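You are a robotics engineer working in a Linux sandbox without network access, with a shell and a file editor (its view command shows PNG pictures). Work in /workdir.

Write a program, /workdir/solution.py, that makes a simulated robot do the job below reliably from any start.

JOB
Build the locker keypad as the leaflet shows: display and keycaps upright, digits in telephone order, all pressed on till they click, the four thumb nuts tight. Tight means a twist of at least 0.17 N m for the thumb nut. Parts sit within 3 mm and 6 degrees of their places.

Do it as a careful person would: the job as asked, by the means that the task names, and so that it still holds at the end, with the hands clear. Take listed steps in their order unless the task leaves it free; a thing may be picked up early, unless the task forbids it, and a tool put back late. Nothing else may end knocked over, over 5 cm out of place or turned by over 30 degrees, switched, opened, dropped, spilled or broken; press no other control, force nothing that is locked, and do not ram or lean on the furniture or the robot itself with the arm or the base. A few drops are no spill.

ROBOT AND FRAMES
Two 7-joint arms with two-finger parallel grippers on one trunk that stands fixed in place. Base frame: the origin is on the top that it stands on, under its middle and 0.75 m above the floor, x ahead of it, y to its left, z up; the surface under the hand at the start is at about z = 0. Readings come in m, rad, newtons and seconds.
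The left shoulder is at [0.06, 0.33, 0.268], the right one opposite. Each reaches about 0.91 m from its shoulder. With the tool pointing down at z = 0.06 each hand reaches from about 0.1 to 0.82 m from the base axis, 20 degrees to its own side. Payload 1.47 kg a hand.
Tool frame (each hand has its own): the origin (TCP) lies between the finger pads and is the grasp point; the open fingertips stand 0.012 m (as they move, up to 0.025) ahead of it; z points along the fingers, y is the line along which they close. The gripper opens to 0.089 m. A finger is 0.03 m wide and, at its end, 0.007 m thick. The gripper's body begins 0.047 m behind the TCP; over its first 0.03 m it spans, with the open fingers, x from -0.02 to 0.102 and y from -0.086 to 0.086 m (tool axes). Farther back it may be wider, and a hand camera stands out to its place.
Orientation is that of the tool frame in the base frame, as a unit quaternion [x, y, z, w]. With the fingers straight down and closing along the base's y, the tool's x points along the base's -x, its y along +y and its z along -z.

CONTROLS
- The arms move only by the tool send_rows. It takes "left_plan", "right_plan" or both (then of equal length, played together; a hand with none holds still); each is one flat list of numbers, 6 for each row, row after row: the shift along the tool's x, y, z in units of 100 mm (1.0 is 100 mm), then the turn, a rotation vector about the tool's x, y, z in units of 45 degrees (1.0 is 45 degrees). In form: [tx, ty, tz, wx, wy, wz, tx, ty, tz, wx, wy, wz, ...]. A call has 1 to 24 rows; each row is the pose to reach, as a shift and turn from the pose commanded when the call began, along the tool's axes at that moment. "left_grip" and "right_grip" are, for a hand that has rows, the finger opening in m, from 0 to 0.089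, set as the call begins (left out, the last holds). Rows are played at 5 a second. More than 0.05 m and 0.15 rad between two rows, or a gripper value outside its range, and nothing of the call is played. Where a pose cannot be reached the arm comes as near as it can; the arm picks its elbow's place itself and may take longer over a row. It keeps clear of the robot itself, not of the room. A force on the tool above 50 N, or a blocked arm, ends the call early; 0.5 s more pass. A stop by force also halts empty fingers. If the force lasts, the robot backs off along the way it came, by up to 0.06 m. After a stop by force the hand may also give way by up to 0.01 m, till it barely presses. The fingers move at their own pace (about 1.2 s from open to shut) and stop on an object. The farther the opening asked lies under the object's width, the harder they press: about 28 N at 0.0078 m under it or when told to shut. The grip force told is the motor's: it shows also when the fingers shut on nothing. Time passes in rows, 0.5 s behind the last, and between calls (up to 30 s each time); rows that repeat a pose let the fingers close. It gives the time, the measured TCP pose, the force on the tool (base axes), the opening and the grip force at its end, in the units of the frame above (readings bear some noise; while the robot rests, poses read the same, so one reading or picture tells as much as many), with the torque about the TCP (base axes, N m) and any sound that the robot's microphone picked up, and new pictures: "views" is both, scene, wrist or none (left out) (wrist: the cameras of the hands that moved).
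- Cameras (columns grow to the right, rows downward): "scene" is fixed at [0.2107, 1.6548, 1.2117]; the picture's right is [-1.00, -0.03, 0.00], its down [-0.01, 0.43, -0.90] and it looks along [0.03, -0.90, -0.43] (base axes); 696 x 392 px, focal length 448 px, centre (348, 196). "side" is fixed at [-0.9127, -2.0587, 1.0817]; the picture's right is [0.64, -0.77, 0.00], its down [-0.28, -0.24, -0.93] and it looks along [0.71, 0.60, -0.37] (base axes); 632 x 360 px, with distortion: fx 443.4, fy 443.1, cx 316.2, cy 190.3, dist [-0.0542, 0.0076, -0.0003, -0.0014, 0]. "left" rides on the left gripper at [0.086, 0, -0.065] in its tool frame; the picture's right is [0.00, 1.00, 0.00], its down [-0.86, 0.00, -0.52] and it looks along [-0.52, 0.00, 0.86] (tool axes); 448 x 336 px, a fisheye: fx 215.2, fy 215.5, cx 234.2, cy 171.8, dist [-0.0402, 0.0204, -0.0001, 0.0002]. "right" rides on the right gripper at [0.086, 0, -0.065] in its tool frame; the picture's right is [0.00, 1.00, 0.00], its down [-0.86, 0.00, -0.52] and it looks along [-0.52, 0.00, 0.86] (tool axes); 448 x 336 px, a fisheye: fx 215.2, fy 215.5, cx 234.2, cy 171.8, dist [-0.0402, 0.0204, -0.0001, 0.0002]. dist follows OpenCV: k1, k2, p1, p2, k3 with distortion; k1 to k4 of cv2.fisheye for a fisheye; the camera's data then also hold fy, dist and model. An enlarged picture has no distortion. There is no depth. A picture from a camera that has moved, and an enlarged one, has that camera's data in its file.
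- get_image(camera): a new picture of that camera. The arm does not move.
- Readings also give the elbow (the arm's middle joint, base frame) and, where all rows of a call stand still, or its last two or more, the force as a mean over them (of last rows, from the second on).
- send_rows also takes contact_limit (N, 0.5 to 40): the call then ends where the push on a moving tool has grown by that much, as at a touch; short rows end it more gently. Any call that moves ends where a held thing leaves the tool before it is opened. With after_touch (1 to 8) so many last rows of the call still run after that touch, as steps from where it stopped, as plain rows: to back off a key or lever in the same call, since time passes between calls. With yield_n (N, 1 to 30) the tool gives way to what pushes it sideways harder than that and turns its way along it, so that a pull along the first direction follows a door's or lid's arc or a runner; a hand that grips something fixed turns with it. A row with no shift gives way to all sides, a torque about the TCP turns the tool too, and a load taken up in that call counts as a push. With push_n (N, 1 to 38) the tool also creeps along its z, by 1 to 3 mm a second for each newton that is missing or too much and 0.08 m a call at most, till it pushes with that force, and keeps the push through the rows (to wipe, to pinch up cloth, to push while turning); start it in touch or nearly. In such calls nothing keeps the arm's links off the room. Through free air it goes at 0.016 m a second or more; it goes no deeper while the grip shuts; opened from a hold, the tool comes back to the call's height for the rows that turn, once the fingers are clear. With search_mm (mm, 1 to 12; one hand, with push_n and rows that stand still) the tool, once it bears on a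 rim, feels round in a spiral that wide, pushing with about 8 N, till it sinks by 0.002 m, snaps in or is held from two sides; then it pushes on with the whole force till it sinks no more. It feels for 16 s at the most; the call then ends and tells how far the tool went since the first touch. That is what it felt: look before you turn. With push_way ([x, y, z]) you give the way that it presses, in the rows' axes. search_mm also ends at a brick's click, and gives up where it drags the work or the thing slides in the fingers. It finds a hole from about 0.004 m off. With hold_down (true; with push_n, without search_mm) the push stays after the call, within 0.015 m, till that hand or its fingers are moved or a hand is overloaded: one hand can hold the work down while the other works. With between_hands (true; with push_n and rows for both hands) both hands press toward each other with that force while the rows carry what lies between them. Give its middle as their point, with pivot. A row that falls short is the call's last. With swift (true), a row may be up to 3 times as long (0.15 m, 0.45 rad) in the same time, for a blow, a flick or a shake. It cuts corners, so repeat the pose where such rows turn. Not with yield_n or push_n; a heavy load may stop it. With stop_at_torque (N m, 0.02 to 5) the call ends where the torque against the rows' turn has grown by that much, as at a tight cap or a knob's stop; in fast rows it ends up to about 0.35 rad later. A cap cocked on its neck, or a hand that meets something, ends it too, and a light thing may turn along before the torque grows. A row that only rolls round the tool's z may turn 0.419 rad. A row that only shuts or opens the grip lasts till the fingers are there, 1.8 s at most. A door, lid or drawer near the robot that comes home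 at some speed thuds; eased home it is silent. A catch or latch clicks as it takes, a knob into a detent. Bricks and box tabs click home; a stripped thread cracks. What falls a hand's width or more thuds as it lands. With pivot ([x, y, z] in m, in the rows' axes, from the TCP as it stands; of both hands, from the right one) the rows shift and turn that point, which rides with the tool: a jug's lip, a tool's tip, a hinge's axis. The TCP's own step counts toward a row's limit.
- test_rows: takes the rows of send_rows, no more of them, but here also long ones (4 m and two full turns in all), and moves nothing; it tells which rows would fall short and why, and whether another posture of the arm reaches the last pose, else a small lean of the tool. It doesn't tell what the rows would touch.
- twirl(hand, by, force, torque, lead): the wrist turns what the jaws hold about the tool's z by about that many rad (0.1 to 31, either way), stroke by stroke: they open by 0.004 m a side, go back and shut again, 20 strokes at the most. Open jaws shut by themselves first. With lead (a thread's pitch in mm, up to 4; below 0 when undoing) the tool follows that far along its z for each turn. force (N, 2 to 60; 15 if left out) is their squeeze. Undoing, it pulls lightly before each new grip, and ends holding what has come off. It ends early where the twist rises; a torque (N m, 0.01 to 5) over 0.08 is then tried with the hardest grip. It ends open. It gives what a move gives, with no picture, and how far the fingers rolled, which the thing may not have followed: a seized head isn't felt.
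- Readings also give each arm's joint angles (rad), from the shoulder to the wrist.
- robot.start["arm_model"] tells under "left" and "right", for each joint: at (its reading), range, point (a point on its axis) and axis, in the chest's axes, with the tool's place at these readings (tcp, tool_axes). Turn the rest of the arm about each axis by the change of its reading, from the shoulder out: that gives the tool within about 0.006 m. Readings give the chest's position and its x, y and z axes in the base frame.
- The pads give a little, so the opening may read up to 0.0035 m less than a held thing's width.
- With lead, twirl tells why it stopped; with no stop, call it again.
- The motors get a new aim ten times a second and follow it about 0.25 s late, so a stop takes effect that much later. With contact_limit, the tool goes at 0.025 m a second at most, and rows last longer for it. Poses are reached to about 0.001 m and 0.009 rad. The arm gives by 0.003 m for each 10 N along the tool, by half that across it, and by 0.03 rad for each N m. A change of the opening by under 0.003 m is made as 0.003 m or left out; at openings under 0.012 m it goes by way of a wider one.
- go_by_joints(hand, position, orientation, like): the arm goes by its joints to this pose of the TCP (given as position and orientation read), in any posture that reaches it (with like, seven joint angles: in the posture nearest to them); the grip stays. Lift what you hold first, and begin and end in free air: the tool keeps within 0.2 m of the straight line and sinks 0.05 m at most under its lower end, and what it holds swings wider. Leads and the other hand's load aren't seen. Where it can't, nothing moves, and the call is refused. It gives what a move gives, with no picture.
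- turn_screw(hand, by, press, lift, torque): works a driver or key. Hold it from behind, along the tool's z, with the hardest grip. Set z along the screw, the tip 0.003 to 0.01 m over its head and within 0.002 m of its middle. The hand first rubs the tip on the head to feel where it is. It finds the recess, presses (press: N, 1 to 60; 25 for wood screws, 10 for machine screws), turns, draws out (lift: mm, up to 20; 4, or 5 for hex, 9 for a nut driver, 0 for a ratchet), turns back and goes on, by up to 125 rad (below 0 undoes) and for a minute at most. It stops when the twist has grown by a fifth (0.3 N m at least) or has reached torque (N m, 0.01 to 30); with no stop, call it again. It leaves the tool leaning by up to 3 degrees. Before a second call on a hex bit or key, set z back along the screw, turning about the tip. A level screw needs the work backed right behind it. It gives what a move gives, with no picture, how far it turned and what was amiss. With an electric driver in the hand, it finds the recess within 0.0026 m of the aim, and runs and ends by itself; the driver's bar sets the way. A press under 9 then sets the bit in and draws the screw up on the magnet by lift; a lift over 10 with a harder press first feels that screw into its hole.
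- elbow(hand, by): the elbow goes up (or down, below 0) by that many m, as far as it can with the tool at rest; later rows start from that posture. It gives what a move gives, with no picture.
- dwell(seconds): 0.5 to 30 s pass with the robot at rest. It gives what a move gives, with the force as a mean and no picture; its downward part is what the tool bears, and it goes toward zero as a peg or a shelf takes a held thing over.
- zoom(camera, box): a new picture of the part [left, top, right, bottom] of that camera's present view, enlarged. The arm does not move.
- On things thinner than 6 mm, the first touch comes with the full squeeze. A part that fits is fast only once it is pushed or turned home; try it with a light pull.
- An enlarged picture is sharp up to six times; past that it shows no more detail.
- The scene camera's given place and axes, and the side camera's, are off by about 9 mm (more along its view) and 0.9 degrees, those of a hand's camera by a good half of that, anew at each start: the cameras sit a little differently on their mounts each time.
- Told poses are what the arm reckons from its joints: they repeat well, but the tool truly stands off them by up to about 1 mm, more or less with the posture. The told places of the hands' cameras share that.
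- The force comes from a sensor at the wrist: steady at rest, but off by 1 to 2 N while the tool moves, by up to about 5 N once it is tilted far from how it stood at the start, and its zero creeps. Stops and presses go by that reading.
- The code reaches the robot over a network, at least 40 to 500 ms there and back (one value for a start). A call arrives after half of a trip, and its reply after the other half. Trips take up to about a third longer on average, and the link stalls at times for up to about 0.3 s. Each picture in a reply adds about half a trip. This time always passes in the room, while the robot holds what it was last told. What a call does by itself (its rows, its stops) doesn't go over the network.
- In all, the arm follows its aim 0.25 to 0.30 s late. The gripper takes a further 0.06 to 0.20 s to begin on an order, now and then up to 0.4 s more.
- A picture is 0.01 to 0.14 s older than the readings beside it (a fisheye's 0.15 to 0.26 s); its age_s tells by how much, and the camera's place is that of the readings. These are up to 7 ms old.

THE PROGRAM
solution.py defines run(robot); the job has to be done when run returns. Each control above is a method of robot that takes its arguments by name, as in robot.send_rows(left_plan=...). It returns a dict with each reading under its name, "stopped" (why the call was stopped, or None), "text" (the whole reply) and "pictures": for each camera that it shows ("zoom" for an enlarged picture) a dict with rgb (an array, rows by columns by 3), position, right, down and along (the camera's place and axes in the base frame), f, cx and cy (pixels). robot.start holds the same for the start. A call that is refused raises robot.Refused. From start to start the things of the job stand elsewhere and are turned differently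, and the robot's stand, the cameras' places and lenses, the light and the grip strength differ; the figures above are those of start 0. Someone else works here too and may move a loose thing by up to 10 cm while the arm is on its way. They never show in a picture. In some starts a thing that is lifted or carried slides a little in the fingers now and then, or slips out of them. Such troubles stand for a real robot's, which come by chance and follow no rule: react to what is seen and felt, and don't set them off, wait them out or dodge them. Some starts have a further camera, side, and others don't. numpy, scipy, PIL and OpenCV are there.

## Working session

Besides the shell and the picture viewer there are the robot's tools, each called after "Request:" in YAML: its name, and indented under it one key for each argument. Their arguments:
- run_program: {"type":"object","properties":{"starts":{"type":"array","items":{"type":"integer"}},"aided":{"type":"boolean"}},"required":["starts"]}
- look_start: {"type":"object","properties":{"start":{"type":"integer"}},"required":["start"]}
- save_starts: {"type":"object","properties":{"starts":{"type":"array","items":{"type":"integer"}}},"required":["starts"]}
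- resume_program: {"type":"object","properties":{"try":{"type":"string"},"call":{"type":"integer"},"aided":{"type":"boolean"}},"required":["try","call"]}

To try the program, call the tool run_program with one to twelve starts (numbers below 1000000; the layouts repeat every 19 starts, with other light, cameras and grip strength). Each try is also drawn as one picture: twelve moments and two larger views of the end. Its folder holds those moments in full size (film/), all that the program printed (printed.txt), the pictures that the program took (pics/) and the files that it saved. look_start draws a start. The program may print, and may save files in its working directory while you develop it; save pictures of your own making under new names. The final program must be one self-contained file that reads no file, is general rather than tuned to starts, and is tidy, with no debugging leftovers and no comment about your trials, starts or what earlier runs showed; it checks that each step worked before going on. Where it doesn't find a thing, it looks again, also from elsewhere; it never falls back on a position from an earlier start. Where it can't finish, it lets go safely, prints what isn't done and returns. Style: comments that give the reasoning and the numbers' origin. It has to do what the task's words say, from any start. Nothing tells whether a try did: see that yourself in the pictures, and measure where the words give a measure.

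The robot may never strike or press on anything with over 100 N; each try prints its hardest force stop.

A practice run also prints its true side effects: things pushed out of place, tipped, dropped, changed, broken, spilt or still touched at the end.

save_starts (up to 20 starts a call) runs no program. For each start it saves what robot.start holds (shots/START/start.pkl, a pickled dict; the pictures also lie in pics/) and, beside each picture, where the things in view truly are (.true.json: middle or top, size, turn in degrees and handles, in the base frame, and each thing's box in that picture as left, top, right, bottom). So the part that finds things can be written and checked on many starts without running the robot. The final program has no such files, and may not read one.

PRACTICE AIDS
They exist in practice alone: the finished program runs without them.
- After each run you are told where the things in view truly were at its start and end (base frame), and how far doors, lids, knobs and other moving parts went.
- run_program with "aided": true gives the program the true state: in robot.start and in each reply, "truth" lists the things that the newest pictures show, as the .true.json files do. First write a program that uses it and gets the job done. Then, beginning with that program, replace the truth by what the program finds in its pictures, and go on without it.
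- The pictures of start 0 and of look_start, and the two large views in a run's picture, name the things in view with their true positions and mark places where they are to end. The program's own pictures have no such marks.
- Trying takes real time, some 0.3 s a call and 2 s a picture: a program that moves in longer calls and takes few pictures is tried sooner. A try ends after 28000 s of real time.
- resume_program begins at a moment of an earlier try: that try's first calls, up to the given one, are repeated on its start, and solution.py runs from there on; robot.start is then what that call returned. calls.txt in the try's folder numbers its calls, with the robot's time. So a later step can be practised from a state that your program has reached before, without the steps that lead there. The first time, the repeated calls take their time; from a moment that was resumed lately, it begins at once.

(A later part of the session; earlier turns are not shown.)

```bash
cd /workdir; cat src/c_vision.py; cut -c1-200 src/c_wprints.py
```

```text
# ---------------------------------------------------------------- pictures

# How far a pose may be off its guess (m and rad, along and about x, y, z).
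ON_A_SURFACE = np.array([5 * MM, 5 * MM, 0.5 * MM, 0.002, 0.002, 0.05])
ANYHOW = np.array([5 * MM, 5 * MM, 5 * MM, 0.1, 0.1, 0.1])


class View:
    """An enlarged (distortion-free) picture from a hand's camera."""

    def __init__(self, picture, arm):
        self.image = picture["rgb"].astype(np.float32)
        self.f = picture["f"]
        self.centre = np.array([picture["cx"], picture["cy"]]) - 0.5  # told from the pixels' corner
        axes = np.c_[picture["right"], picture["down"], picture["along"]]
        self.told = Pose(picture["position"], Rotation.from_matrix(axes).as_matrix())
        self.arm = arm
        self.fingers = [solid.moved(arm.pose) for solid in gripper(arm.opening, camera=False)]

    @property
    def camera(self):
        return self.told @ self.arm.mount

    def project(self, points):
        camera = self.camera
        q = (points - camera.p) @ camera.R
        return self.centre + self.f * q[..., :2] / np.maximum(q[..., 2:], 1e-3)

    def inside(self, pixels, margin=3):
        return (pixels.min(-1) > margin) & (pixels.max(-1) < len(self.image) - 1 - margin)

    def sample(self, pixels, image=None):
        pixels = pixels.astype(np.float32)
        return cv2.remap(self.image if image is None else image, pixels[..., 0], pixels[..., 1],
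                         cv2.INTER_CUBIC, borderMode=cv2.BORDER_REPLICATE)

    def tints(self):
        """Per pixel its warmth (red over blue), greenness and brightness, all as logarithms,
        so that exposure and colour cast only add a constant."""
        r, g, b = cv2.split(np.log(cv2.GaussianBlur(self.image, (0, 0), 1.0) + 6))
        return cv2.merge([r - b, g - (r + b) / 2, (r + g + b) / 3])

    def nearest_edges(self):
        """For eight directions of an edge, every pixel's way (columns, rows) to the nearest such edge.
        The brightness has to change by some 5 % a pixel; shadows and grain stay below that."""
        tints = cv2.GaussianBlur(self.tints, (0, 0), 0.8) * np.float32([1.5, 1.5, 1])
        dx, dy = (cv2.Sobel(tints, cv2.CV_32F, *order) / 8 for order in ((1, 0), (0, 1)))
        xx, yy, xy = (dx * dx).sum(2), (dy * dy).sum(2), (dx * dy).sum(2)
        normal = 0.5 * np.arctan2(2 * xy, xx - yy)
        strength = 1000 * np.sqrt(xx + yy)
        edges = cv2.Canny(*[(strength * f(normal)).astype(np.int16) for f in (np.cos, np.sin)], 30, 55, L2gradient=True)
        pixels, ways = np.indices(edges.shape, np.int16)[::-1].transpose(1, 2, 0), []
        for k in range(8):
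            layer = (edges > 0) & (abs(np.cos(normal - k * np.pi / 8)) < np.sin(19 * DEG))
            layer[0, 0] = True
            labels = cv2.distanceTransformWithLabels(np.uint8(~layer), cv2.DIST_L2, 5, labelType=cv2.DIST_LABEL_PIXEL)[1]
            ways.append((pixels[layer][labels - 1] - pixels).clip(-127, 127).astype(np.int8))
        return np.array(ways)


def search(shape, guesses, views, slacks, freedom, axes=np.eye(3), blockers=()):
    """Draws many guesses at once onto the nearest like edges in the views, within each of the
    shrinking slacks (m) in turn, and drops the worst on the way. freedom (m, rad, along and about
    the axes) limits the steps. Gives the best pose and the share of its edges that were met."""
    places, turns = np.array([g.p for g in guesses]), np.array([g.R for g in guesses])
    stiffness = np.kron(np.eye(2), axes.T) / np.array(freedom)[:, None]
    for slack in np.repeat(slacks, 2):
        matrix, pull, met, expected = stiffness.T @ stiffness, 0, 0, 4
        for view in views:
            camera = view.camera
            points, directions, weights = shape.edges_from(np.einsum("nji,nj->ni", turns, camera.p - places))
            onto = np.float32(turns.transpose(0, 2, 1) @ camera.R)
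            arms, d = points @ onto, directions @ onto
            q = arms + np.float32((places - camera.p) @ camera.R)[:, None]
            depth = np.maximum(q[..., 2:], 0.01)
            at = q[..., :2] / depth
            along = unit(d[..., :2] - at * d[..., 2:])
            layer = np.round(np.arctan2(along[..., 1], along[..., 0]) * 8 / np.pi).astype(int) % 8
            pixels = np.round(view.f * at + view.centre).astype(int)
            weights = weights * view.inside(pixels)
            if blockers:
                weights = weights * ~hidden(guesses[0].apply(points), camera.p, blockers)
            pixels = pixels.clip(0, len(view.image) - 1)
            way = view.nearest_edges[layer, pixels[..., 1], pixels[..., 0]] * depth / view.f
            normal = along[..., ::-1] * np.float32([-1, 1])
            slope = np.dstack([normal, -(normal * at).sum(2)])
            rows = np.dstack([slope, np.cross(arms, slope)]) @ np.float32(np.kron(np.eye(2), camera.R.T))
            hit = weights / (1 + (way ** 2).sum(2) / (slack + depth[..., 0] / view.f) ** 2) ** 2
            weighted = (rows * hit[..., None]).transpose(0, 2, 1) / slack ** 2
            matrix, pull = matrix + weighted @ rows, pull + weighted @ (way * normal).sum(2, keepdims=True)
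            met, expected = met + hit.sum(1), expected + weights.sum(1)
        step = np.linalg.solve(matrix, pull)[..., 0]
        best = np.argsort(-met / expected)[:max(8, int(0.6 * len(places)))]
        places, turns = (places + step[:, :3])[best], (turn(step[:, 3:]) @ turns)[best]
    return Pose(places[0], turns[0]), (met / expected).max()


def find_edges(view, points, directions, thin, reach):
    """Looks across each expected edge for the real one, up to reach pixels away.
    Gives the found pixels, the edges' normals and their contrast (0 where none was found)."""
    at = view.project(points)
    along = unit(view.project(points + 0.1 * MM * directions) - at)
    normal = np.c_[-along[:, 1], along[:, 0]]
    steps = np.arange(-reach - 2, reach + 2.01, 0.25)
    across = at[:, None] + steps[:, None] * normal[:, None]
    profile = sum(view.sample(across + side * along[:, None]) for side in (-1.2, 0, 1.2)) / 3
    # Grey levels per pixel: the colour's slope for an edge, the brightness's bend for a line.
    response = 4 * np.linalg.norm(ndimage.gaussian_filter1d(profile, 3, axis=1, order=1), axis=2)
    response[thin] = -32 * ndimage.gaussian_filter1d(profile[thin].mean(2), 3, axis=1, order=2)
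    before, here, after = response[:, :-2], response[:, 1:-1], response[:, 2:]
    peaks = (here >= before) & (here > after) & (abs(steps[1:-1]) <= reach) & (here > 2)
    merit = peaks * np.sqrt(abs(here)) * np.exp(-(steps[1:-1] / reach) ** 2)
    best = np.arange(len(at)), merit.argmax(1)
    a, b, c = before[best], here[best], after[best]
    offset = steps[1:-1][best[1]] + np.clip(0.125 * (a - c) / np.minimum(a - 2 * b + c, -1e-6), -0.25, 0.25)
    return at + offset[:, None] * normal, normal, np.where(merit[best] > 0, b, 0)


def visible_edges(shape, pose, view, blockers):
    """The shape's edge points that this view shows, in the base frame."""
    edges, thin = shape.seen_from(pose.inverse().apply(view.camera.p))
    points, directions = pose.apply(edges[:, :3]), edges[:, 3:] @ pose.R.T
    shown = view.inside(view.project(points)) & ~hidden(points, view.camera.p, [*blockers, *view.fingers])
    # Next to a pad the light fades, and the shade's border would be taken for the edge.
    shown &= np.min([finger.distance(points) for finger in view.fingers], 0) > 3 * MM
    return points[shown], directions[shown], thin[shown]


def fit(shape, pose, views, reaches, freedom, axes=np.eye(3), blockers=(), prior=None, calibrate=None):
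    """Moves a pose till the shape's edges lie on those in the views (Gauss-Newton, with
    the edges sought anew within each of the shrinking reaches, in pixels).

    freedom tells how far (m, rad, along and about the axes) the pose may be off the prior.
    The told places of several views disagree by some 0.3 mm, so each gets a shift of its own.
    With an arm to calibrate, its camera's mount is corrected too.
    Gives the pose and the share of the visible edge points that were found on their place.
    """
    prior, shifts, share = prior or pose, np.zeros((len(views), 3)), 0.0
    spreads = [*freedom, *np.repeat([8 * MM, 0.6 * DEG] if calibrate else [1e-7] * 2, 3), *[0.3 * MM] * shifts.size]
    stiffness = np.kron(np.eye(4 + len(views)), axes.T) / np.array(spreads)[:, None]
    for reach in reaches:
        matches, expected = [], 0
        for k, view in enumerate(views):
            seen = pose.shifted(shifts[k])
            points, directions, thin = visible_edges(shape, seen, view, blockers)
            expected += len(points)
            if len(points):
                pixels, normals, contrast = find_edges(view, points, directions, thin, reach)
                ok = contrast > 0
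                matches.append((k, seen.inverse().apply(points[ok]), pixels[ok], normals[ok], contrast[ok]))
        if sum(len(match[1]) for match in matches) < 8:
            return pose, 0.0
        for _ in range(4):
            mount = calibrate.mount if calibrate else Pose()
            rows = [stiffness]
            errors = [stiffness @ np.r_[pose.p - prior.p, rotvec(pose.R @ prior.R.T), mount.p, rotvec(mount.R), shifts.ravel()]]
            on_place = 0
            for k, local, pixels, normals, contrast in matches:
                view, points = views[k], pose.apply(local) + shifts[k]
                camera = view.camera
                q = (points - camera.p) @ camera.R
                error = ((view.project(points) - pixels) * normals).sum(1)
                own = np.c_[normals, -(normals * q[:, :2]).sum(1) / q[:, 2]] * view.f / q[:, 2:]
                slope = own @ camera.R.T
                # Cauchy weights; faint edges count less, and neighbours share their errors.
                weight = 0.5 * np.sqrt(np.minimum(contrast / 10, 4) / (1 + (error / (0.3 * reach)) ** 2))
                rows.append(np.c_[slope, np.cross(points - pose.p, slope), -own, -np.cross(q, own),
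                                  np.kron(np.eye(len(views))[k], slope)] * weight[:, None])
                errors.append(error * weight)
                on_place += (abs(error) < 0.6 + 0.25 * MM * view.f / q[:, 2]).sum()
            step = np.linalg.lstsq(np.vstack(rows), -np.concatenate(errors), rcond=None)[0].reshape(-1, 3)
            pose, shifts = Pose(pose.p + step[0], turn(step[1]) @ pose.R), shifts + step[4:]
            if calibrate:
                calibrate.mount = mount @ Pose(step[2], turn(step[3]))
        share = on_place / max(expected, 20)
    return pose, share


def scattered(pose, spread, count, axes=np.eye(3)):
    """The pose and guesses round it, spread (m, rad) along and about the axes."""
    steps = np.random.default_rng(0).normal(size=(count, 2, 3)) * np.reshape(spread, (2, 3)) @ axes.T
    return [pose] + [Pose(pose.p + shift, turn(twist) @ pose.R) for shift, twist in steps[1:]]


def locate(shape, pose, views, freedom, axes=np.eye(3), blockers=(), count=24):
    """Finds a shape that is expected about a pose; gives its pose and the share of its edges found."""
    guesses = scattered(pose, 0.6 * freedom, count, axes)
    near = search(shape, guesses, views, (2.5 * MM, 1.2 * MM, 0.6 * MM), freedom, axes, blockers)[0]
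    return fit(shape, near, views, (4, 2.5, 1.5), freedom, axes, blockers, pose)


# ---------------------------------------------------------------- reading the prints
# The outlines of the keys' signs, traced from enlarged pictures: corners in tenths of a mm to the
# right and up from the face's middle. Every sign is underlined.

SIGNS = {
    "1": "22,102 -11,102 -54,74 -54,48 -12,73 -12,-44 -55,-44 -55,-70 61,-70 61,-44 22,-44",
    "2": "-35,96 -52,80 -61,55 -27,53 -17,74 6,77 19,67 21,48 12,32 -41,-16 -61,-44 -61,-70 58,-70 58,-42 -22,-42 "
         "-11,-27 38,15 53,39 55,64 46,85 25,100 -8,103",
    "3": "-21,102 -48,87 -62,56 -28,54 -21,70 -4,77 17,71 21,47 8,33 -20,30 -20,5 10,3 24,-9 23,-32 8,-44 -19,-41 "
         "-31,-19 -64,-22 -55,-47 -38,-63 -10,-70 27,-67 51,-50 60,-19 49,7 21,19 43,29 54,47 53,71 41,91 15,102",
    "4": "6,102 -67,-9 -67,-34 12,-34 11,-70 44,-70 44,-34 67,-34 67,-9 44,-9 44,102 | 12,69 11,-9 -39,-9",
    "5": "-52,103 -57,7 -26,7 -9,17 12,16 25,1 25,-25 11,-43 -16,-42 -30,-22 -63,-25 -52,-52 -26,-68 13,-70 44,-56 "
         "60,-28 60,6 47,31 24,44 -3,45 -24,35 -21,77 51,77 51,103",
    "6": "-19,101 -46,80 -59,42 -59,-11 -48,-46 -24,-67 12,-71 41,-58 56,-34 58,-1 48,25 25,40 -5,40 -29,24 -22,62 "
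         "-5,76 14,74 23,59 55,64 41,91 17,103 | 9,16 22,3 25,-19 20,-36 7,-45 -11,-43 -23,-26 -25,-1 -13,14",
    "7": "58,102 -60,102 -60,75 25,75 -12,16 -30,-29 -36,-70 0,-70 5,-31 20,13 58,77",
    "8": "-27,100 -50,84 -58,57 -50,33 -30,21 -51,9 -61,-13 -58,-40 -43,-60 -13,-70 28,-67 53,-49 61,-19 52,8 28,21 "
         "46,31 56,52 52,79 35,96 8,103 | -11,9 13,8 25,-6 24,-32 14,-45 -10,-47 -25,-35 -26,-5 | -10,79 9,78 20,69 "
         "21,46 11,33 -11,32 -23,45 -22,69",
    "9": "-19,102 -46,88 -59,63 -59,29 -46,2 -21,-9 7,-6 26,8 20,-26 6,-43 -16,-42 -27,-27 -58,-31 -47,-54 -29,-67 "
         "2,-71 29,-62 48,-39 58,0 56,54 41,87 16,102 | 5,76 18,64 24,41 17,21 -3,14 -20,22 -27,41 -24,63 -12,75",
    "C": "-13,102 -44,91 -66,71 -77,40 -78,2 -69,-31 -49,-55 -17,-69 27,-69 61,-54 82,-23 51,-12 37,-32 16,-43 "
         "-13,-41 -34,-24 -44,9 -39,49 -20,70 10,75 34,67 49,47 80,56 60,86 28,101",
    "0": "-2,103 -32,96 -51,73 -59,35 -57,-17 -44,-52 -19,-69 17,-69 43,-51 56,-14 57,41 47,78 28,97 | 5,76 18,66 "
         "24,35 22,-21 11,-42 -13,-43 -24,-20 -25,46 -16,73",
    "K": "8,58 8,-26 25,-26 26,4 36,12 67,-27 87,-26 48,22 85,57 64,58 26,19 26,58 | -50,60 -77,52 -90,32 -91,4 "
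         "-81,-17 -62,-27 -37,-28 -17,-18 -6,2 -6,31 -20,53 | -38,45 -25,32 -23,10 -29,-7 -44,-15 -65,-10 -73,9 "
         "-71,32 -59,45"}
UNDERLINE = [(-7, -8.9), (7.1, -8.9), (7.1, -10.66), (-7, -10.66)]
INK = {key: [np.array([corner.split(",") for corner in loop.split()], float) / 10 for loop in sign.split("|")] + [UNDERLINE]
       for key, sign in SIGNS.items()}
# The display shows a line of text above six dashes.
INK["display"] = [[(x - 4.05, -8.75), (x + 4.05, -8.75), (x + 4.05, -10.4), (x - 4.05, -10.4)] for x in np.arange(-27.4, 28, 10.8)]
PIXEL = 0.5  # mm of a face to a pixel of its picture


def detail(picture):
    """Leaves out what changes slowly over a face, as glare and shade do."""
    return picture - cv2.GaussianBlur(picture, (0, 0), 3 / PIXEL)


@functools.cache
def drawn(label):
    """A small picture of a print. The digits and dashes are dark on light, C and OK white on colour."""
    half = (36, 13) if label == "display" else (11, 12)
    fine = np.zeros((20 * half[1], 20 * half[0]), np.float32)
    cv2.fillPoly(fine, [np.int32(10 * (np.multiply(loop, [1, -1]) + half)) for loop in INK[label]], 1)
    if label == "display":
        fine[20:120, 45:-45] = 0.4  # the text blurs to a grey band
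    picture = cv2.resize(fine, None, fx=0.1 / PIXEL, fy=0.1 / PIXEL, interpolation=cv2.INTER_AREA)
    return detail(picture if label in ("C", "K") else -picture)


@functools.cache
def printed(shape, label):
    """The shape with the edges of its print, which are much sharper than its own rounded ones."""
    top = shape.solids[0].high[2] / MM
    # A chord meets the curve that it stands for at 0.21 of its length from either end.
    edges = [outline([(up, -right) for right, up in loop], top, 2.5, 0.21) for loop in INK[label]]
    return SmallShape(shape.name, [shape.table, between(np.vstack(edges), Z, Z)], shape.solids)


def likeness(shape, pose, view, labels):
    """How well each print correlates with the part's face in this view, give or take 1.5 mm."""
    rows, columns = np.add(drawn(labels[0]).shape, 6)
    x, y = np.meshgrid(*[(n / 2 - 0.5 - np.arange(n)) * PIXEL * MM for n in (rows, columns)], indexing="ij")
    pixels = view.project(pose.apply(np.dstack([x, y, np.full_like(x, shape.solids[0].high[2])])))
    face = view.sample(pixels, view.tints)[..., 2]
    face = detail(np.pad(face[3:-3, 3:-3], 3, "edge"))
    return np.array([cv2.matchTemplate(face, drawn(label), cv2.TM_CCOEFF_NORMED).max() for label in labels])


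def read_print(shape, pose, views):
    """Tries every way round that a cap's or the display's box can be. Gives the pose that has the
    print upright, the print's label and its correlation, which is low if no print is seen."""
    labels = KEY_ORDER if shape is CAP else ["display"]
    best = pose, None, 0.0
    for yaw, over in itertools.product(range(0, 360, 90 if shape is CAP else 180), (0, np.pi)):
        turned = pose @ Pose(R=turn(yaw * DEG * Z) @ turn(over * X))
        # A face counts the less the more it is seen edge on, and not at all within 15 degrees of that.
        weights = [max(unit(view.camera.p - pose.p) @ turned.R[:, 2] - 0.25, 0) for view in views]
        if any(weights):
            merit = np.average([likeness(shape, turned, view, labels) for view in views], 0, weights)
            if merit.max() > best[2]:
                best = turned, labels[merit.argmax()], merit.max()
    return best


def recognise(shape, pose, views):
    """The exact pose of a cap or the display and its label. Where no print is seen the label
    is None, and the large face that is best seen is taken for the underside."""
    upright, label, correlation = read_print(shape, pose, views)
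    log('   read', label, round(correlation, 2), ps(upright))
    if correlation > (0.5 if shape is CAP else 0.25):
        upright, share = locate(printed(shape, label), upright, views, ANYHOW * [0.4, 0.4, 0.4, 2, 2, 0.5])
        again = read_print(shape, upright, views)
        log('   again', again[1], round(again[2], 2), round(share, 2), ps(upright))
        # The right print correlates by 0.85 or more (the display's, only sketched, by 0.6).
        if share > 0.75 and again[1] == label and again[2] > (0.72 if shape is CAP else 0.3):
            return again[:2]
    facing = max((unit(view.camera.p - pose.p) @ pose.R[:, 2] for view in views), key=abs)
    return pose @ Pose(R=turn(np.pi * X * (facing > 0))), None


def way_up(pose, views):
    """A nut's exact pose. Its disc looks the same from both sides, but the mouth of its dark
    hole lies 4 mm farther out on the side of the boss, which a slanting view shows."""
    def merit(pose, share):
        for view in views:
            facing = unit(view.camera.p - pose.p) @ pose.R[:, 2]
            rings = np.array([circle(0, 0, 5.5 if facing > 0 else -9.5, radius, 16)[:, :3] for radius in (1.8, 3.8)])
            hole, face = view.sample(view.project(pose.apply(rings)), view.tints)[..., 2].mean(1)
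            share += abs(facing) * (face - hole) / len(views)
        return share

    both = [fit(NUT, pose @ Pose(R=turn(over * X)), views, (3, 2), ANYHOW * 0.3) for over in (0, np.pi)]
    log('   way up', [round(merit(*b), 2) for b in both], [round(b[1], 2) for b in both])
    return max(both, key=lambda found: merit(*found))[0]


def levelled(pose):
    """A nut's tilt is seen only to some 2 degrees, and at rest it has none or over 30."""
    upright = np.sign(pose.R[2, 2]) * Z
    return Pose(pose.p, turn(swing(pose.R[:, 2], upright)) @ pose.R) if abs(pose.R[2, 2]) > np.cos(15 * DEG) else pose
```

```bash
cd /workdir; cat src/d_arm.py src/d_map.py; cat src/x_dbg.py src/x_data.py exp.py expdrop.py mk.sh
```

```text
# ---------------------------------------------------------------- the arms

CAMERA = Pose((0.086, 0, -0.065), turn(-np.arctan2(0.5165, 0.8563) * Y) @ turn(90 * DEG * Z))
OUT_OF_REACH = 0.045  # the strain beyond which an arm does not get to a pose


def tip_length(opening):
    """How far the fingertips stand ahead of the TCP; the linkage draws them back as it opens."""
    return np.interp(opening, [0, 0.028, 0.04, 0.06, 0.089], [0.0248, 0.0246, 0.0237, 0.0206, 0.012])


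def gripper(opening, camera=True):
    """The hand as blocks in the tool frame: per side the pad, its backing and two steps of
    the linkage; then the body, and the camera with its bracket and counterweight."""
    h, t = opening / 2 / MM, tip_length(opening) / MM
    solids = [block((-24, 34), (-54, 54), (-150, -46))]
    for s in (1, -1):
        solids += [block((-15, 15), (s * h, s * (h + 7)), (t - 52, t)),
                   block((-9, 9), (s * h, s * (h + 14)), (t - 40, t - 9)),
                   block((-14, 14), (s * h, s * (h + 28)), (t - 56, t - 36)),
                   block((-14, 14), (s * h, s * min(h + 52, 86)), (-80, t - 56))]
    if camera:
        solids += [block((72, 110), (-16, 16), (-102, -57)), block((-56, 75), (-19, 19), (-132, -77)),
                   block((-42, 42), (-52, 52), (-260, -150))]
    return solids


def aimed(target, distance, R, ahead, aside):
    """The tool's pose that has the target this far from the camera, at these angles off the tool's z."""
    return Pose(target - R @ (CAMERA.p + distance * unit(np.array([-np.tan(ahead), np.tan(aside), 1]))), R)


class Arm:
    """One arm with its camera. All moves are given in the base frame and sent relative to
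    the measured pose, so that repeating a move corrects what is left of its error."""

    def __init__(self, robot, name, readings):
        self.robot, self.name, self.readings = robot, name, readings
        self.side = 1 if name == "left" else -1
        chest = Pose(readings["chest position"], np.array(readings["chest axes"]).T)
        self.shoulder = chest.apply(robot.start["arm_model"][name]["point"][0])
        self.lens = robot.start["pictures"][name]
        self.mount, self.snaps = Pose(), 0
        self.held, self.hold = None, Pose()  # the part in the fingers and its pose in the tool frame

    def read(self, what):
        return self.readings[f"{self.name}_{what}"]

    @property
    def pose(self):
        return Pose(self.read("position"), Rotation.from_quat(self.read("orientation")).as_matrix())

    @property
    def opening(self):
        return self.read("opening")

    def call(self, control, **arguments):
        reply = getattr(self.robot, control)(**arguments)
        self.readings.update(reply)
        self.snaps += "snap" in str(reply.get("heard"))
        return reply

    def rows(self, poses):
        """The poses as rows, whose turns count on past half a turn instead of flipping over."""
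        back, rows, last = self.pose.inverse(), [], np.zeros(3)
        for pose in poses:
            step = back @ pose
            twist = rotvec(step.R)
            last = min((twist + k * 2 * np.pi * unit(twist) for k in (0, -1, 1)), key=lambda v: np.linalg.norm(v - last))
            rows += [*step.p / 0.1, *last / (45 * DEG)]
        return [float(v) for v in rows]

    def play(self, poses, grip=None, **options):
        if grip is not None:
            options[f"{self.name}_grip"] = float(grip)
        return self.call("send_rows", **{f"{self.name}_plan": self.rows(poses)}, **options)

    def twist(self, pose):
        """The last joint's angle at this pose with the elbow upright, give or take full turns."""
        offset = pose.p - self.shoulder
        return wrap(self.side * (lean_and_yaw(pose.R)[1] - np.arctan2(offset[1], offset[0])) - np.pi)

    def to_wrist(self, pose):
        """The level way from the column to the wrist, which is 247 mm behind the TCP."""
        return (pose.apply(-0.247 * Z) - self.shoulder) * [1, 1, 0]

    def strain(self, pose):
        """How far (m) the wrist is outside the ring round the column in which the arm moves with ease."""
        out = np.linalg.norm(self.to_wrist(pose))
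        return max(0.24 - out, out - 0.66, 0)

    def awkwardness(self, pose):
        """A price, in seconds, for coming near the end of the reach or of the last joint."""
        return 10 * (self.strain(pose) / 0.02) ** 2 + 30 * max(abs(self.twist(pose)) - 2.6, 0)

    def effort(self, pose):
        """About how many seconds it takes to get to a pose, with its awkwardness."""
        spin = abs(self.twist(pose) - self.read("joint angles")[6])
        return max(np.linalg.norm(pose.p - self.pose.p) / 0.2, spin / 0.65) + self.awkwardness(pose)

    def reaches(self, goals):
        """Whether the arm can go through these goals, as the robot itself reckons."""
        poses = self.route(goals, 0.1, 0.4)
        if max(map(self.strain, poses)) > max(OUT_OF_REACH, self.strain(self.pose)):
            return False
        some = [poses[round(k)] for k in np.linspace(0, len(poses) - 1, min(len(poses), 24))]
        return "short" not in self.robot.test_rows(**{f"{self.name}_plan": self.rows(some)})["text"]

    def route(self, goals, stride=0.04, stride_angle=0.13):
        """Rows through the goals: straight lines for the hand (or what it holds) that bend round the
        arm's own column, with the yaw turning the way that keeps the last joint inside its +-175 degrees."""
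        here, poses = self.pose, []
        joint = self.read("joint angles")[6]
        twist = joint + wrap(self.twist(here) - joint)
        pivot = self.hold.p * [1, 1, 0]
        for goal in goals:
            # The elbow can swing to lend the joint some 0.3 rad, which spares a full turn.
            new_twist = twist + wrap(self.twist(goal) - twist)
            if abs(new_twist) > np.pi + 0.3:
                new_twist = wrap(new_twist)
            (lean, yaw), (new_lean, new_yaw) = lean_and_yaw(here.R), lean_and_yaw(goal.R)
            a, b = (here.p - self.shoulder)[:2], (goal.p - self.shoulder)[:2]
            rough = self.side * (new_twist - twist) + np.arctan2(b[1], b[0]) - np.arctan2(a[1], a[0])
            spin = rough + wrap(new_yaw - yaw - rough)
            s = np.linspace(0, 1, 50)
            path = np.linspace(here.apply(pivot), goal.apply(pivot), 50)
            offsets = (path - self.shoulder)[:, :2]
            least = np.interp(s, [0, 0.3, 0.7, 1], np.minimum(0.26, np.linalg.norm(offsets[[0, 0, -1, -1]], axis=1)))
            path[:, :2] += unit(offsets) * np.maximum(least - np.linalg.norm(offsets, axis=1), 0)[:, None]
            angle = np.hypot(spin, np.linalg.norm(new_lean - lean)) + 0.5 * abs(spin) * np.linalg.norm(new_lean - lean)
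            length = 49 * np.linalg.norm(np.diff(path, axis=0), axis=1).max() + angle * np.linalg.norm(pivot)
            count = max(1, int(np.ceil(max(length / stride, angle / stride_angle))))
            for f in np.arange(1, count + 1) / count:
                R = turn(lean + f * (new_lean - lean)) @ down(yaw + f * spin)
                poses.append(Pose([np.interp(f, s, axis) for axis in path.T] - R @ pivot, R))
            here, twist = goal, new_twist
        return poses

    def move(self, *goals, grip=None, stride=0.04):
        """Goes through the goals in free air. The last pose is held for two more rows, as the
        arm lags by 0.3 s and a picture shows what was up to 0.26 s ago."""
        poses = self.route(goals, stride)
        poses += poses[-1:] * 2
        for first in range(0, len(poses), 24):
            reply = self.play(poses[first:first + 24], grip)
            if reply["stopped"]:
                raise Trouble(f"the {self.name} arm was {reply['stopped']}")
            if gap(self.pose, poses[first:first + 24][-1])[0] > 0.012:
                raise Trouble(f"the {self.name} arm fell short of its aim")

    def feel(self, goal, limit, stride):
        """Goes to the goal, unless it meets something with this force (N) first."""
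        poses = self.route([goal], stride)
        for first in range(0, len(poses), 24):
            reply = self.play(poses[first:first + 24], contact_limit=limit)
            if reply["stopped"]:
                break
        return reply

    def settle(self, goal):
        """Goes to the goal as exactly as can be. The motors' aim lies on a grid of 1 mm and half
        a degree, so only corrections by whole steps of it have a sure effect."""
        self.move(goal)
        for _ in range(3):
            here = self.pose
            shift = np.round((goal.p - here.p) / MM * 0.9) * MM
            twist = np.round(rotvec(goal.R @ here.R.T) / (0.5 * DEG) * 0.75) * 0.5 * DEG
            if not shift[:2].any() and not twist.any():
                break
            self.play([Pose(here.p + shift, turn(twist) @ here.R)])

    def raise_elbow(self):
        """The elbow drifts sideways, where it hampers the arm; this brings it back over the wrist's line."""
        if abs(np.cross(unit(self.to_wrist(self.pose)), self.read("elbow") - self.shoulder)[2]) > 0.12:
            self.call("elbow", hand=self.name, by=0.15)

    def grip(self, opening):
        return self.play([self.pose], grip=opening)

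    def release(self, opening):
        self.grip(opening)
        self.held, self.hold = None, Pose()

    def withdraw(self):
        """Draws the open fingers away from a part, halfway between straight up and straight back."""
        away = unit(Z - self.pose.R[:, 2])
        self.play(self.route([self.pose.shifted(0.015 * away), self.pose.shifted(0.055 * away)], 0.01))

    def look(self, target, half):
        """An enlarged picture that spans half (m) to each side of the target."""
        camera = self.pose @ CAMERA @ self.mount
        q = camera.inverse().apply(target)
        off_axis = np.arctan2(np.hypot(*q[:2]), q[2])
        bend = 1 + sum(k * off_axis ** (2 * i + 2) for i, k in enumerate(self.lens["dist"]))
        middle = [self.lens["cx"], self.lens["cy"]] + self.lens["f"] * off_axis * bend * unit(q[:2])
        size = np.array(self.lens["rgb"].shape[1::-1])
        reach = np.clip(self.lens["f"] * np.arctan2(half, np.linalg.norm(q)), 24, size[1] / 2)
        middle = np.clip(middle, reach, size - reach)
        reply = self.robot.zoom(camera=self.name, box=[round(v) for v in np.r_[middle - reach, middle + reach]])
        return View(reply["pictures"]["zoom"], self)


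# ---------------------------------------------------------------- the table from above

CELL = 2 * MM


def grid(x, y):
    """Points CELL apart over two ranges, 2 mm above the origin's plane (about the parts' middles)."""
    return np.stack(np.meshgrid(np.arange(*x, CELL), np.arange(*y, CELL), 2 * MM, indexing="ij"), -1)[:, :, 0]


def find_mat(views):
    """The mat's pose from its near and left edges, where warm wood gives way to the blue table.
    It lies square to the robot and is 12 mm thick."""
    points = grid((0.1, 0.6), (0.1, 0.85)) + 10 * MM * Z
    falls = []
    for axis, way in ((0, -1), (1, 1)):
        total, count = 0, 0
        for view in views:
            inner, outer = (view.project(points + s * way * 6 * MM * np.eye(3)[axis]) for s in (-1, 1))
            seen = view.inside(inner) & view.inside(outer)
            fall = view.sample(inner, view.tints)[..., 0] - view.sample(outer, view.tints)[..., 0]
            total, count = total + (seen * np.clip(fall, -0.6, 0.6)).sum(1 - axis), count + seen.sum(1 - axis)
        falls.append(ndimage.gaussian_filter1d(total / (count + 30), 2))
    if falls[1].max() < 0.2:
        raise Trouble("the mat was not found")
    guess = flat(points[falls[0].argmax(), 0, 0], points[0, falls[1].argmax(), 1] - 0.45, 0.012)
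    # With a longer reach the fit would be drawn to the mat's shadow.
    return fit(MAT, guess, views, (2.5, 2, 1.5), ON_A_SURFACE)[0]


class Map:
    """What the views show on the mat and the table that is neither mat nor table."""

    def __init__(self, views, mat, solids):
        self.points = mat.apply(grid((-0.12, 0.48), (-0.596, 0.596)))
        self.layers = []
        for view in views:
            eye, pixels = view.camera.p, view.project(self.points)
            seen = view.inside(pixels)
            points = self.points[seen]
            on_mat = np.zeros_like(seen)
            on_mat[seen] = hidden(points + (points - eye) * 0.014 / (eye[2] - 0.014), eye, MAT.placed(mat), 0)
            seen[seen] = ~hidden(points, eye, [*solids, *view.fingers], -3 * MM)
            tints = view.sample(pixels, view.tints)
            # The mat is the warmest large thing in a picture and the table the coolest.
            plain = np.where(on_mat[..., None], self.backdrop(tints, seen & on_mat, 85),
                             self.backdrop(tints, seen & ~on_mat, 30))
            warm, green, bright = np.moveaxis(tints - plain, -1, 0)
            odd = seen & ((abs(warm) > 0.13) | (abs(green) > 0.1) | (bright < -0.9) | (bright > 0.4))
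            gold = (warm > np.where(on_mat, 0.5, 1.2)) & (green > 0.08)
            self.layers.append((seen, odd, gold & odd))
        self.seen = sum(layer[0].astype(int) for layer in self.layers)
        self.odd = sum(layer[1].astype(np.float32) for layer in self.layers) / np.maximum(self.seen, 1)

    @staticmethod
    def backdrop(tints, region, percentile):
        """The region's own tints, smoothed over some 50 mm, with whatever lies on it left out."""
        if not region.any():
            return tints
        plain = np.percentile(tints[region], [percentile, 50, 50], axis=0).diagonal()
        for allowed in (0.15, 0.11, 0.09):
            weight = (region & (abs(tints - plain)[..., :2].max(-1) < allowed)).astype(np.float32)[..., None]
            sums = cv2.blur(cv2.blur(np.dstack([tints * weight, weight]), (21, 21)), (21, 21))
            plain = (sums[..., :3] + 0.02 * plain) / (sums[..., 3:] + 0.02)
        return plain

    def rectangles(self, length, width, count=3):
        """The poses (up to a half turn) where a rectangle is best filled, with a free rim."""
        odd = cv2.resize(self.odd.astype(np.float32), None, fx=0.5, fy=0.5, interpolation=cv2.INTER_AREA)
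        along, across = np.meshgrid(*[np.arange(-48, 49) * 2 * CELL] * 2, indexing="ij")
        yaws, merits = np.arange(0, 180, 3) * DEG, []
        for yaw in yaws:
            out = np.maximum(abs(along * np.cos(yaw) + across * np.sin(yaw)) - length / 2,
                             abs(across * np.cos(yaw) - along * np.sin(yaw)) - width / 2)
            inner, rim = (out < 0) & (out > -0.03), (out > 0) & (out < 0.016)
            merits.append(cv2.filter2D(odd, -1, inner / inner.sum() - rim / rim.sum(), borderType=cv2.BORDER_CONSTANT))
        merits, places, poses = np.array(merits), self.points[::2, ::2][:len(odd), :odd.shape[1]], []
        for _ in range(count):
            k, row, column = np.unravel_index(merits.argmax(), merits.shape)
            poses.append(flat(*places[row, column], yaws[k]))
            merits[:, np.linalg.norm(places - poses[-1].p, axis=-1) < 0.1] = -1
        return poses

    def blobs(self):
        """Places of small things with the shapes that they may have, the largest first."""
        found = []
        for seen, odd, gold in self.layers:
            solid = ndimage.binary_fill_holes(ndimage.binary_closing(odd))
            solid = ndimage.binary_opening(solid, np.ones((4, 4))) & seen
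            depth = ndimage.gaussian_filter(ndimage.distance_transform_edt(solid), 1.0) * CELL
            labels = ndimage.label(solid)[0]
            for row, column in np.argwhere((depth == ndimage.maximum_filter(depth, 11)) & (depth > 5.5 * MM)):
                whole = labels == labels[row, column]
                near = whole & (np.linalg.norm(self.points - self.points[row, column], axis=-1) < 0.018)
                shapes = [NUT] if gold[near].mean() > 0.2 else [CAP, NUT]
                found.append((depth[row, column], self.points[near].mean(0), shapes))
                if whole.sum() * CELL ** 2 > 0.002:  # the display covers 0.0036 m2, a cap a third of that
                    found.append((1 + whole.sum(), self.points[whole].mean(0), [DISPLAY]))
        return [blob[1:] for blob in sorted(found, key=lambda blob: -blob[0])]


def find_big(shape, size, height, views, chart, fallen=None):
    """The pose of the housing, board or plate, or None. It lies flat with its origin about this
    high, or, if something has fallen from a known pose, perhaps aslant on other things near there."""
    def batches():
        for rectangle_pose in chart.rectangles(*size):
            guesses = [flat(*rectangle_pose.p[:2], height, rectangle_pose.yaw + half_turn) for half_turn in (0, np.pi)]
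            yield ([pose for guess in guesses for pose in scattered(guess, ON_A_SURFACE * [2, 1, 1, 0, 0, 0.4], 30, guess.R)],
                   ON_A_SURFACE * [1, 1, 1, 0.1, 0.1, 1])
        if fallen:
            guesses = scattered(flat(*fallen.p[:2], 0.038, fallen.yaw), (0.015, 0.025, 0.008, 0.12, 0.03, 0.08), 3000, fallen.R)
            yield from ((guesses[k:k + 100], ANYHOW) for k in range(0, len(guesses), 100))

    best, share = None, 0.0
    for guesses, freedom in batches():
        near = [view for view in views if view.inside(view.project(guesses[0].p), -100)]
        if near:
            pose, met = search(shape, guesses, near, (4 * MM, 2 * MM, MM), freedom)
            if met > share:
                best, share = fit(shape, pose, views, (3, 2, 1.5), np.maximum(freedom, [0, 0, 0.01, 0.006, 0.006, 0]))[0], met
            log('find big', shape.name, ps(pose), round(met, 2))
        if share > 0.74:  # the housing with the board in it passes for the plate by up to 0.67
            break
    # Other things meet up to 0.3 of the edges, the right one 0.45 even before the camera is calibrated.
    return best if share > 0.36 else None


@functools.cache
def ways_to_lie(shape):
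    """Poses over the origin in which a small part may lie: flat, leaning on the mat's edge,
    on its side or upside down, on the table or on the mat."""
    period, tilts = {CAP: (90, (32, 90)), DISPLAY: (180, (20,)), NUT: (15, (40, 90, 140, 180))}[shape]
    turns = [turn(yaw * DEG * Z) for yaw in np.arange(0, period, period / 12)]
    for tilt, toward in itertools.product(tilts, range(0, 360, 40)):
        turns += [turn(toward * DEG * Z) @ turn(tilt * DEG * Y) @ turn(yaw * DEG * Z)
                  for yaw in range(0, period if tilt < 90 else 1, 30)]
    return [Pose((0, 0, floor + shape.depth(R)), R) for R in turns for floor in (0, 0.012)]


def find_small(shape, place, views, floor=0.0):
    """The pose of a small part that lies about this place, and the share of its edges that were met.
    floor is how much higher than usual it lies."""
    ways = ways_to_lie(shape) * (1 + 200 // len(ways_to_lie(shape)))
    shifts = np.random.default_rng(0).normal(size=(len(ways), 3)) * [4 * MM, 4 * MM, MM] + [*place[:2], floor]
    pose, share = search(shape, [way.shifted(shift) for way, shift in zip(ways, shifts)], views,
                         np.array([5, 3, 2, 1, 0.5]) * MM, 2 * ANYHOW)
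    return fit(shape, pose, views, (3, 2), ANYHOW * 0.5)[0], share


def calibrate(arm, shape, pose, height, views, others):
    """Finds how the camera truly sits on the hand from views of one part with the hand turned
    several ways: a shift of the camera makes the part seem to wander as the hand turns."""
    rows, places = [], []
    for view in views:
        guesses = scattered(pose, np.array([8 * MM, 8 * MM, 3 * MM, 0, 0, 0.01]), 60)
        seen = search(shape, guesses, [view], np.array([4, 2, 1]) * MM, ANYHOW * [1, 1, 1, 0.01, 0.01, 0.2])[0]
        seen, share = fit(shape, seen, [view], (4, 2, 1.5), ANYHOW * [2, 2, 2, 0.1, 0.1, 0.2])
        if share > 0.55:
            rows.append(np.c_[np.eye(3)[:, :2], -view.camera.R])
            places.append(seen.p - height * Z)
    if len(rows) < 3:
        raise Trouble(f"the {arm.name} camera saw too little of the {shape.name}")
    x, y, *shift = np.linalg.lstsq(np.vstack(rows), np.concatenate(places), rcond=None)[0]
    arm.mount = arm.mount @ Pose(shift)
    return fit(shape, flat(x, y, height, pose.yaw), views + others, (6, 4, 3, 2, 1.5),
               ON_A_SURFACE * [1, 1, 0.1, 0.1, 0.1, 1], calibrate=arm)


import pickle as _pickle
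np.set_printoptions(suppress=True, linewidth=170, precision=2)
def ps(pose):
    lean = np.degrees(swing(Z, pose.R[:, 2]))
    return '(%.2f %.2f %.2f | yaw %.2f lean %.2f %.2f)' % (*(pose.p * 1000), np.degrees(pose.yaw), lean[0], lean[1])
def st(arm, reply, tag=''):
    extra = {k: v for k, v in reply.items() if not k.startswith(('left_', 'right_', 'chest', 'head', 'left j', 'right j', 'stopped in')) and k not in ('t', 'text', 'stopped', 'pictures', 'truth')}
    n = arm.name
    print(tag, 't', reply['t'], n, np.array(reply[n + '_position']) * 1000, 'F', reply.get(n + '_mean force', reply[n + '_wrist_force']), 'M', reply[n + '_moment'], 'open', reply[n + '_opening'], 'gf', reply[n + '_grip_force'], 'STOP ' + reply['stopped'][:90] if reply['stopped'] else '', extra or '')
_n = [0]
def overlay(view, items, tag='', scale=2):
    im = cv2.resize(view.image.astype(np.uint8)[:, :, ::-1], None, fx=scale, fy=scale, interpolation=cv2.INTER_CUBIC)
    for k, (shape, pose) in enumerate(items):
        pts = visible_edges(shape, pose, view, ())[0]
        for u in view.project(pts):
            cv2.circle(im, tuple(np.round(((u + .5) * scale - .5) * 16).astype(int)), 18, [(0, 0, 255), (255, 0, 255), (0, 255, 255)][k % 3], -1, cv2.LINE_AA, 4)
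    cv2.putText(im, tag, (4, im.shape[0] - 6), 0, 0.6, (0, 255, 255), 1)
    return im
def save(view, items, tag=''):
    _n[0] += 1
    cv2.imwrite('o%03d_%s.jpg' % (_n[0], tag), overlay(view, items, tag))
    dump(view, 'v%03d_%s.pkl' % (_n[0], tag))
def dump(view, name):
    a = view.arm
    _pickle.dump(dict(rgb=cv2.imencode('.png', view.image.astype(np.uint8))[1], f=view.f, centre=view.centre, told=(view.told.p, view.told.R), camera=(view.camera.p, view.camera.R), tool=(view.fingers[0].pose.p, view.fingers[0].pose.R), opening=view.fingers[1].low[1] * 2), open(name, 'wb'))
class FakeArm:
    def __init__(self): self.mount = None
def load(name, arm=None):
    d = _pickle.load(open(name, 'rb'))
    if d['rgb'].ndim < 3: d['rgb'] = cv2.imdecode(d['rgb'], 1)
    told, cam = Pose(*d['told']), Pose(*d['camera'])
    pic = dict(rgb=d['rgb'], f=d['f'], cx=d['centre'][0] + .5, cy=d['centre'][1] + .5, position=told.p, right=told.R[:, 0], down=told.R[:, 1], along=told.R[:, 2])
    arm = arm or FakeArm()
    if arm.mount is None: arm.mount = told.inverse() @ cam
    arm.pose, arm.opening = Pose(*d['tool']), d['opening']
    v = View(pic, arm); v.rgb = d['rgb']; v.tool = arm.pose; v.name = name.split('/')[-1]
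    return v
import time as _time
_job = [None]; _t0 = _time.time()
def log(*a):
    j = _job[0]
    print('[%d %.0f %.0f]' % (j.left.robot.count, j.left.readings['t'], _time.time() - _t0) if j else '', *a)
def hs(h):
    return '(%.1f %.1f %.1f | p %.1f r %.1f)' % (*(h.p * 1000), np.degrees(np.arctan2(h.R[0, 2], -h.R[2, 2])), np.degrees(np.arcsin(np.clip(h.R[1, 2], -1, 1))))
def note(views, shape, pose, tag):
    for v in views:
        _n[0] += 1
        cv2.imwrite('o%03d_%s.jpg' % (_n[0], tag), overlay(v, [(shape, pose)], '%d %s' % (_n[0], tag), 1), [cv2.IMWRITE_JPEG_QUALITY, 88])
        dump(v, 'v%03d_%s_%s.pkl' % (_n[0], v.arm.name, tag))
        _pickle.dump((shape.name, pose.p, pose.R), open('p%03d.pkl' % _n[0], 'wb'))
_SH = lambda: {s.name: s for s in (HOUSING, BOARD, PLATE, DISPLAY, CAP, NUT)}
def checkpoint(job):
    def P(p): return dict(shape=p.shape.name, p=p.pose.p, R=p.pose.R, rough=p.rough, label=p.label, done=p.done)
    _pickle.dump(dict(mat=(job.mat.p, job.mat.R), mounts=[(a.mount.p, a.mount.R) for a in job.arms], loose=[P(p) for p in job.loose], fitted=[P(p) for p in job.fitted],
                      model=job.left.robot.start['arm_model'], lens=[a.lens for a in job.arms], count=job.left.robot.count), open('ck%d.pkl' % job.left.robot.count, 'wb'))
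    import resource; log('CHECKPOINT', job.left.robot.count, len(job.fitted), 'rss', resource.getrusage(0).ru_maxrss // 1024, 'cpu', round(_time.process_time()))
def restore(job, d):
    def Q(e):
        p = Part(_SH()[e['shape']], Pose(e['p'], e['R']), e['rough']); p.label = e['label']; p.done = e.get('done', True); return p
    job.mat = Pose(*d['mat']); job.loose = [Q(e) for e in d['loose']]; job.fitted = [Q(e) for e in d['fitted']]
    for a, m in zip(job.arms, d['mounts']): a.mount = Pose(*m)
    job.stale = False


class Spy:
    """dev only: counts the calls"""
    def __init__(self, robot):
        self.r = robot; self.start = dict(robot.start); self.Refused = robot.Refused; self.count = 0
    def __getattr__(self, k):
        f = getattr(self.r, k)
        def g(**a):
            self.count += 1
            r = f(**a)
            if r.get('heard') and 'snap' not in str(r['heard']): log('HEARD', r['heard'])
            if k == 'test_rows' and 'short' in r['text']: log('   test:', r['text'][:160].replace('\n', ' '))
            if k == 'elbow': log('   elbow')
            return r
        return g


RESUME = None
def run(robot):
    import sys; sys.stdout = open('log.txt', 'w', buffering=1)
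    robot = Spy(robot)
    d = None
    if RESUME and robot.start['t'] > 1:
        d = _pickle.load(open('/workdir/runs/' + RESUME, 'rb'))
        robot.start['arm_model'] = d['model']; robot.start['pictures'] = dict(zip(('left', 'right'), d['lens'])); robot.count = d['count']
    job = _job[0] = Job(robot)
    if d: restore(job, d)
    try: job.build(); job.stand_clear()
    except Exception:
        import traceback; traceback.print_exc(file=sys.stdout)
    log('END', len(job.fitted), _time.process_time())
    print('END', [(s.name, n) for s, n in job.to_do()], job.left.readings['t'], file=sys.__stdout__)


import os
TRIES = 4
STEPS[3:] = [(NUT, 2), (CAP, 5)]
PLANS = {62: 'bnc', 63: 'dnc', 67: 'Dnc', 68: 'pnc', 70: 'bnc', 74: 'dnc', 75: 'Dnc', 57: 'pnc', 60: 'nc', 64: 'Dnc', 65: 'bc', 66: 'pc'}
class Dropper(Job):
    def aim(self, arm):
        part = arm.held
        key = {BOARD: 'b', PLATE: 'p', NUT: 'n', CAP: 'c', DISPLAY: 'D' if 'D' in self.plan else 'd'}[part.shape]
        if key in self.plan and (key != 'c' or sum(p.shape is CAP for p in self.fitted) >= 3):
            self.plan = self.plan.replace(key, '')
            rng = np.random.default_rng(self.seed + ord(key))
            tool, seat = self.on_seat(part, arm.hold), self.seat(part).p
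            if key in 'bp': to = seat + unit((part.pose.p - seat) * [1, 1, 0]) * rng.uniform(0.02, 0.12)
            elif key == 'D': to = [p for p in self.loose if p.shape is PLATE][0].pose.apply((rng.uniform(-.12, .12), rng.uniform(-.085, .085), 0))
            else: to = self.fitted[0].pose.apply((rng.uniform(-.12, .12), rng.uniform(-.075, .075), 0))
            self.reach(arm, [Aim(tool.shifted((to - seat) * [1, 1, 0] + h * Z)) for h in (0.05, 0.07)], 'drop')
            log('DROP', key, ps(arm.pose @ arm.hold))
            arm.grip(arm.opening + 0.012); arm.play([arm.pose] * 3)
            if key == 'p': arm.move(arm.pose.shifted(0.04 * Z))
            raise Trouble('dropped on purpose')
        Job.aim(self, arm)
def run(robot):
    import sys; sys.stdout = open('log.txt', 'w', buffering=1)
    robot = Spy(robot)
    job = _job[0] = Dropper(robot)
    job.seed = int(os.getcwd().split('start')[-1]); job.plan = PLANS[job.seed]
    try: job.build(); job.stand_clear()
    except Exception:
        import traceback; traceback.print_exc(file=sys.stdout)
    log('END', len(job.fitted), _time.process_time())
    print('END', [(s.name, n) for s, n in job.to_do()], job.left.readings['t'], file=sys.__stdout__)
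#!/bin/bash
cd /workdir; cat src/[a-w]_*.py src/x_*.py ${1:-exp.py} > solution.py; python3 -c "import ast;ast.parse(open('solution.py').read())"
```

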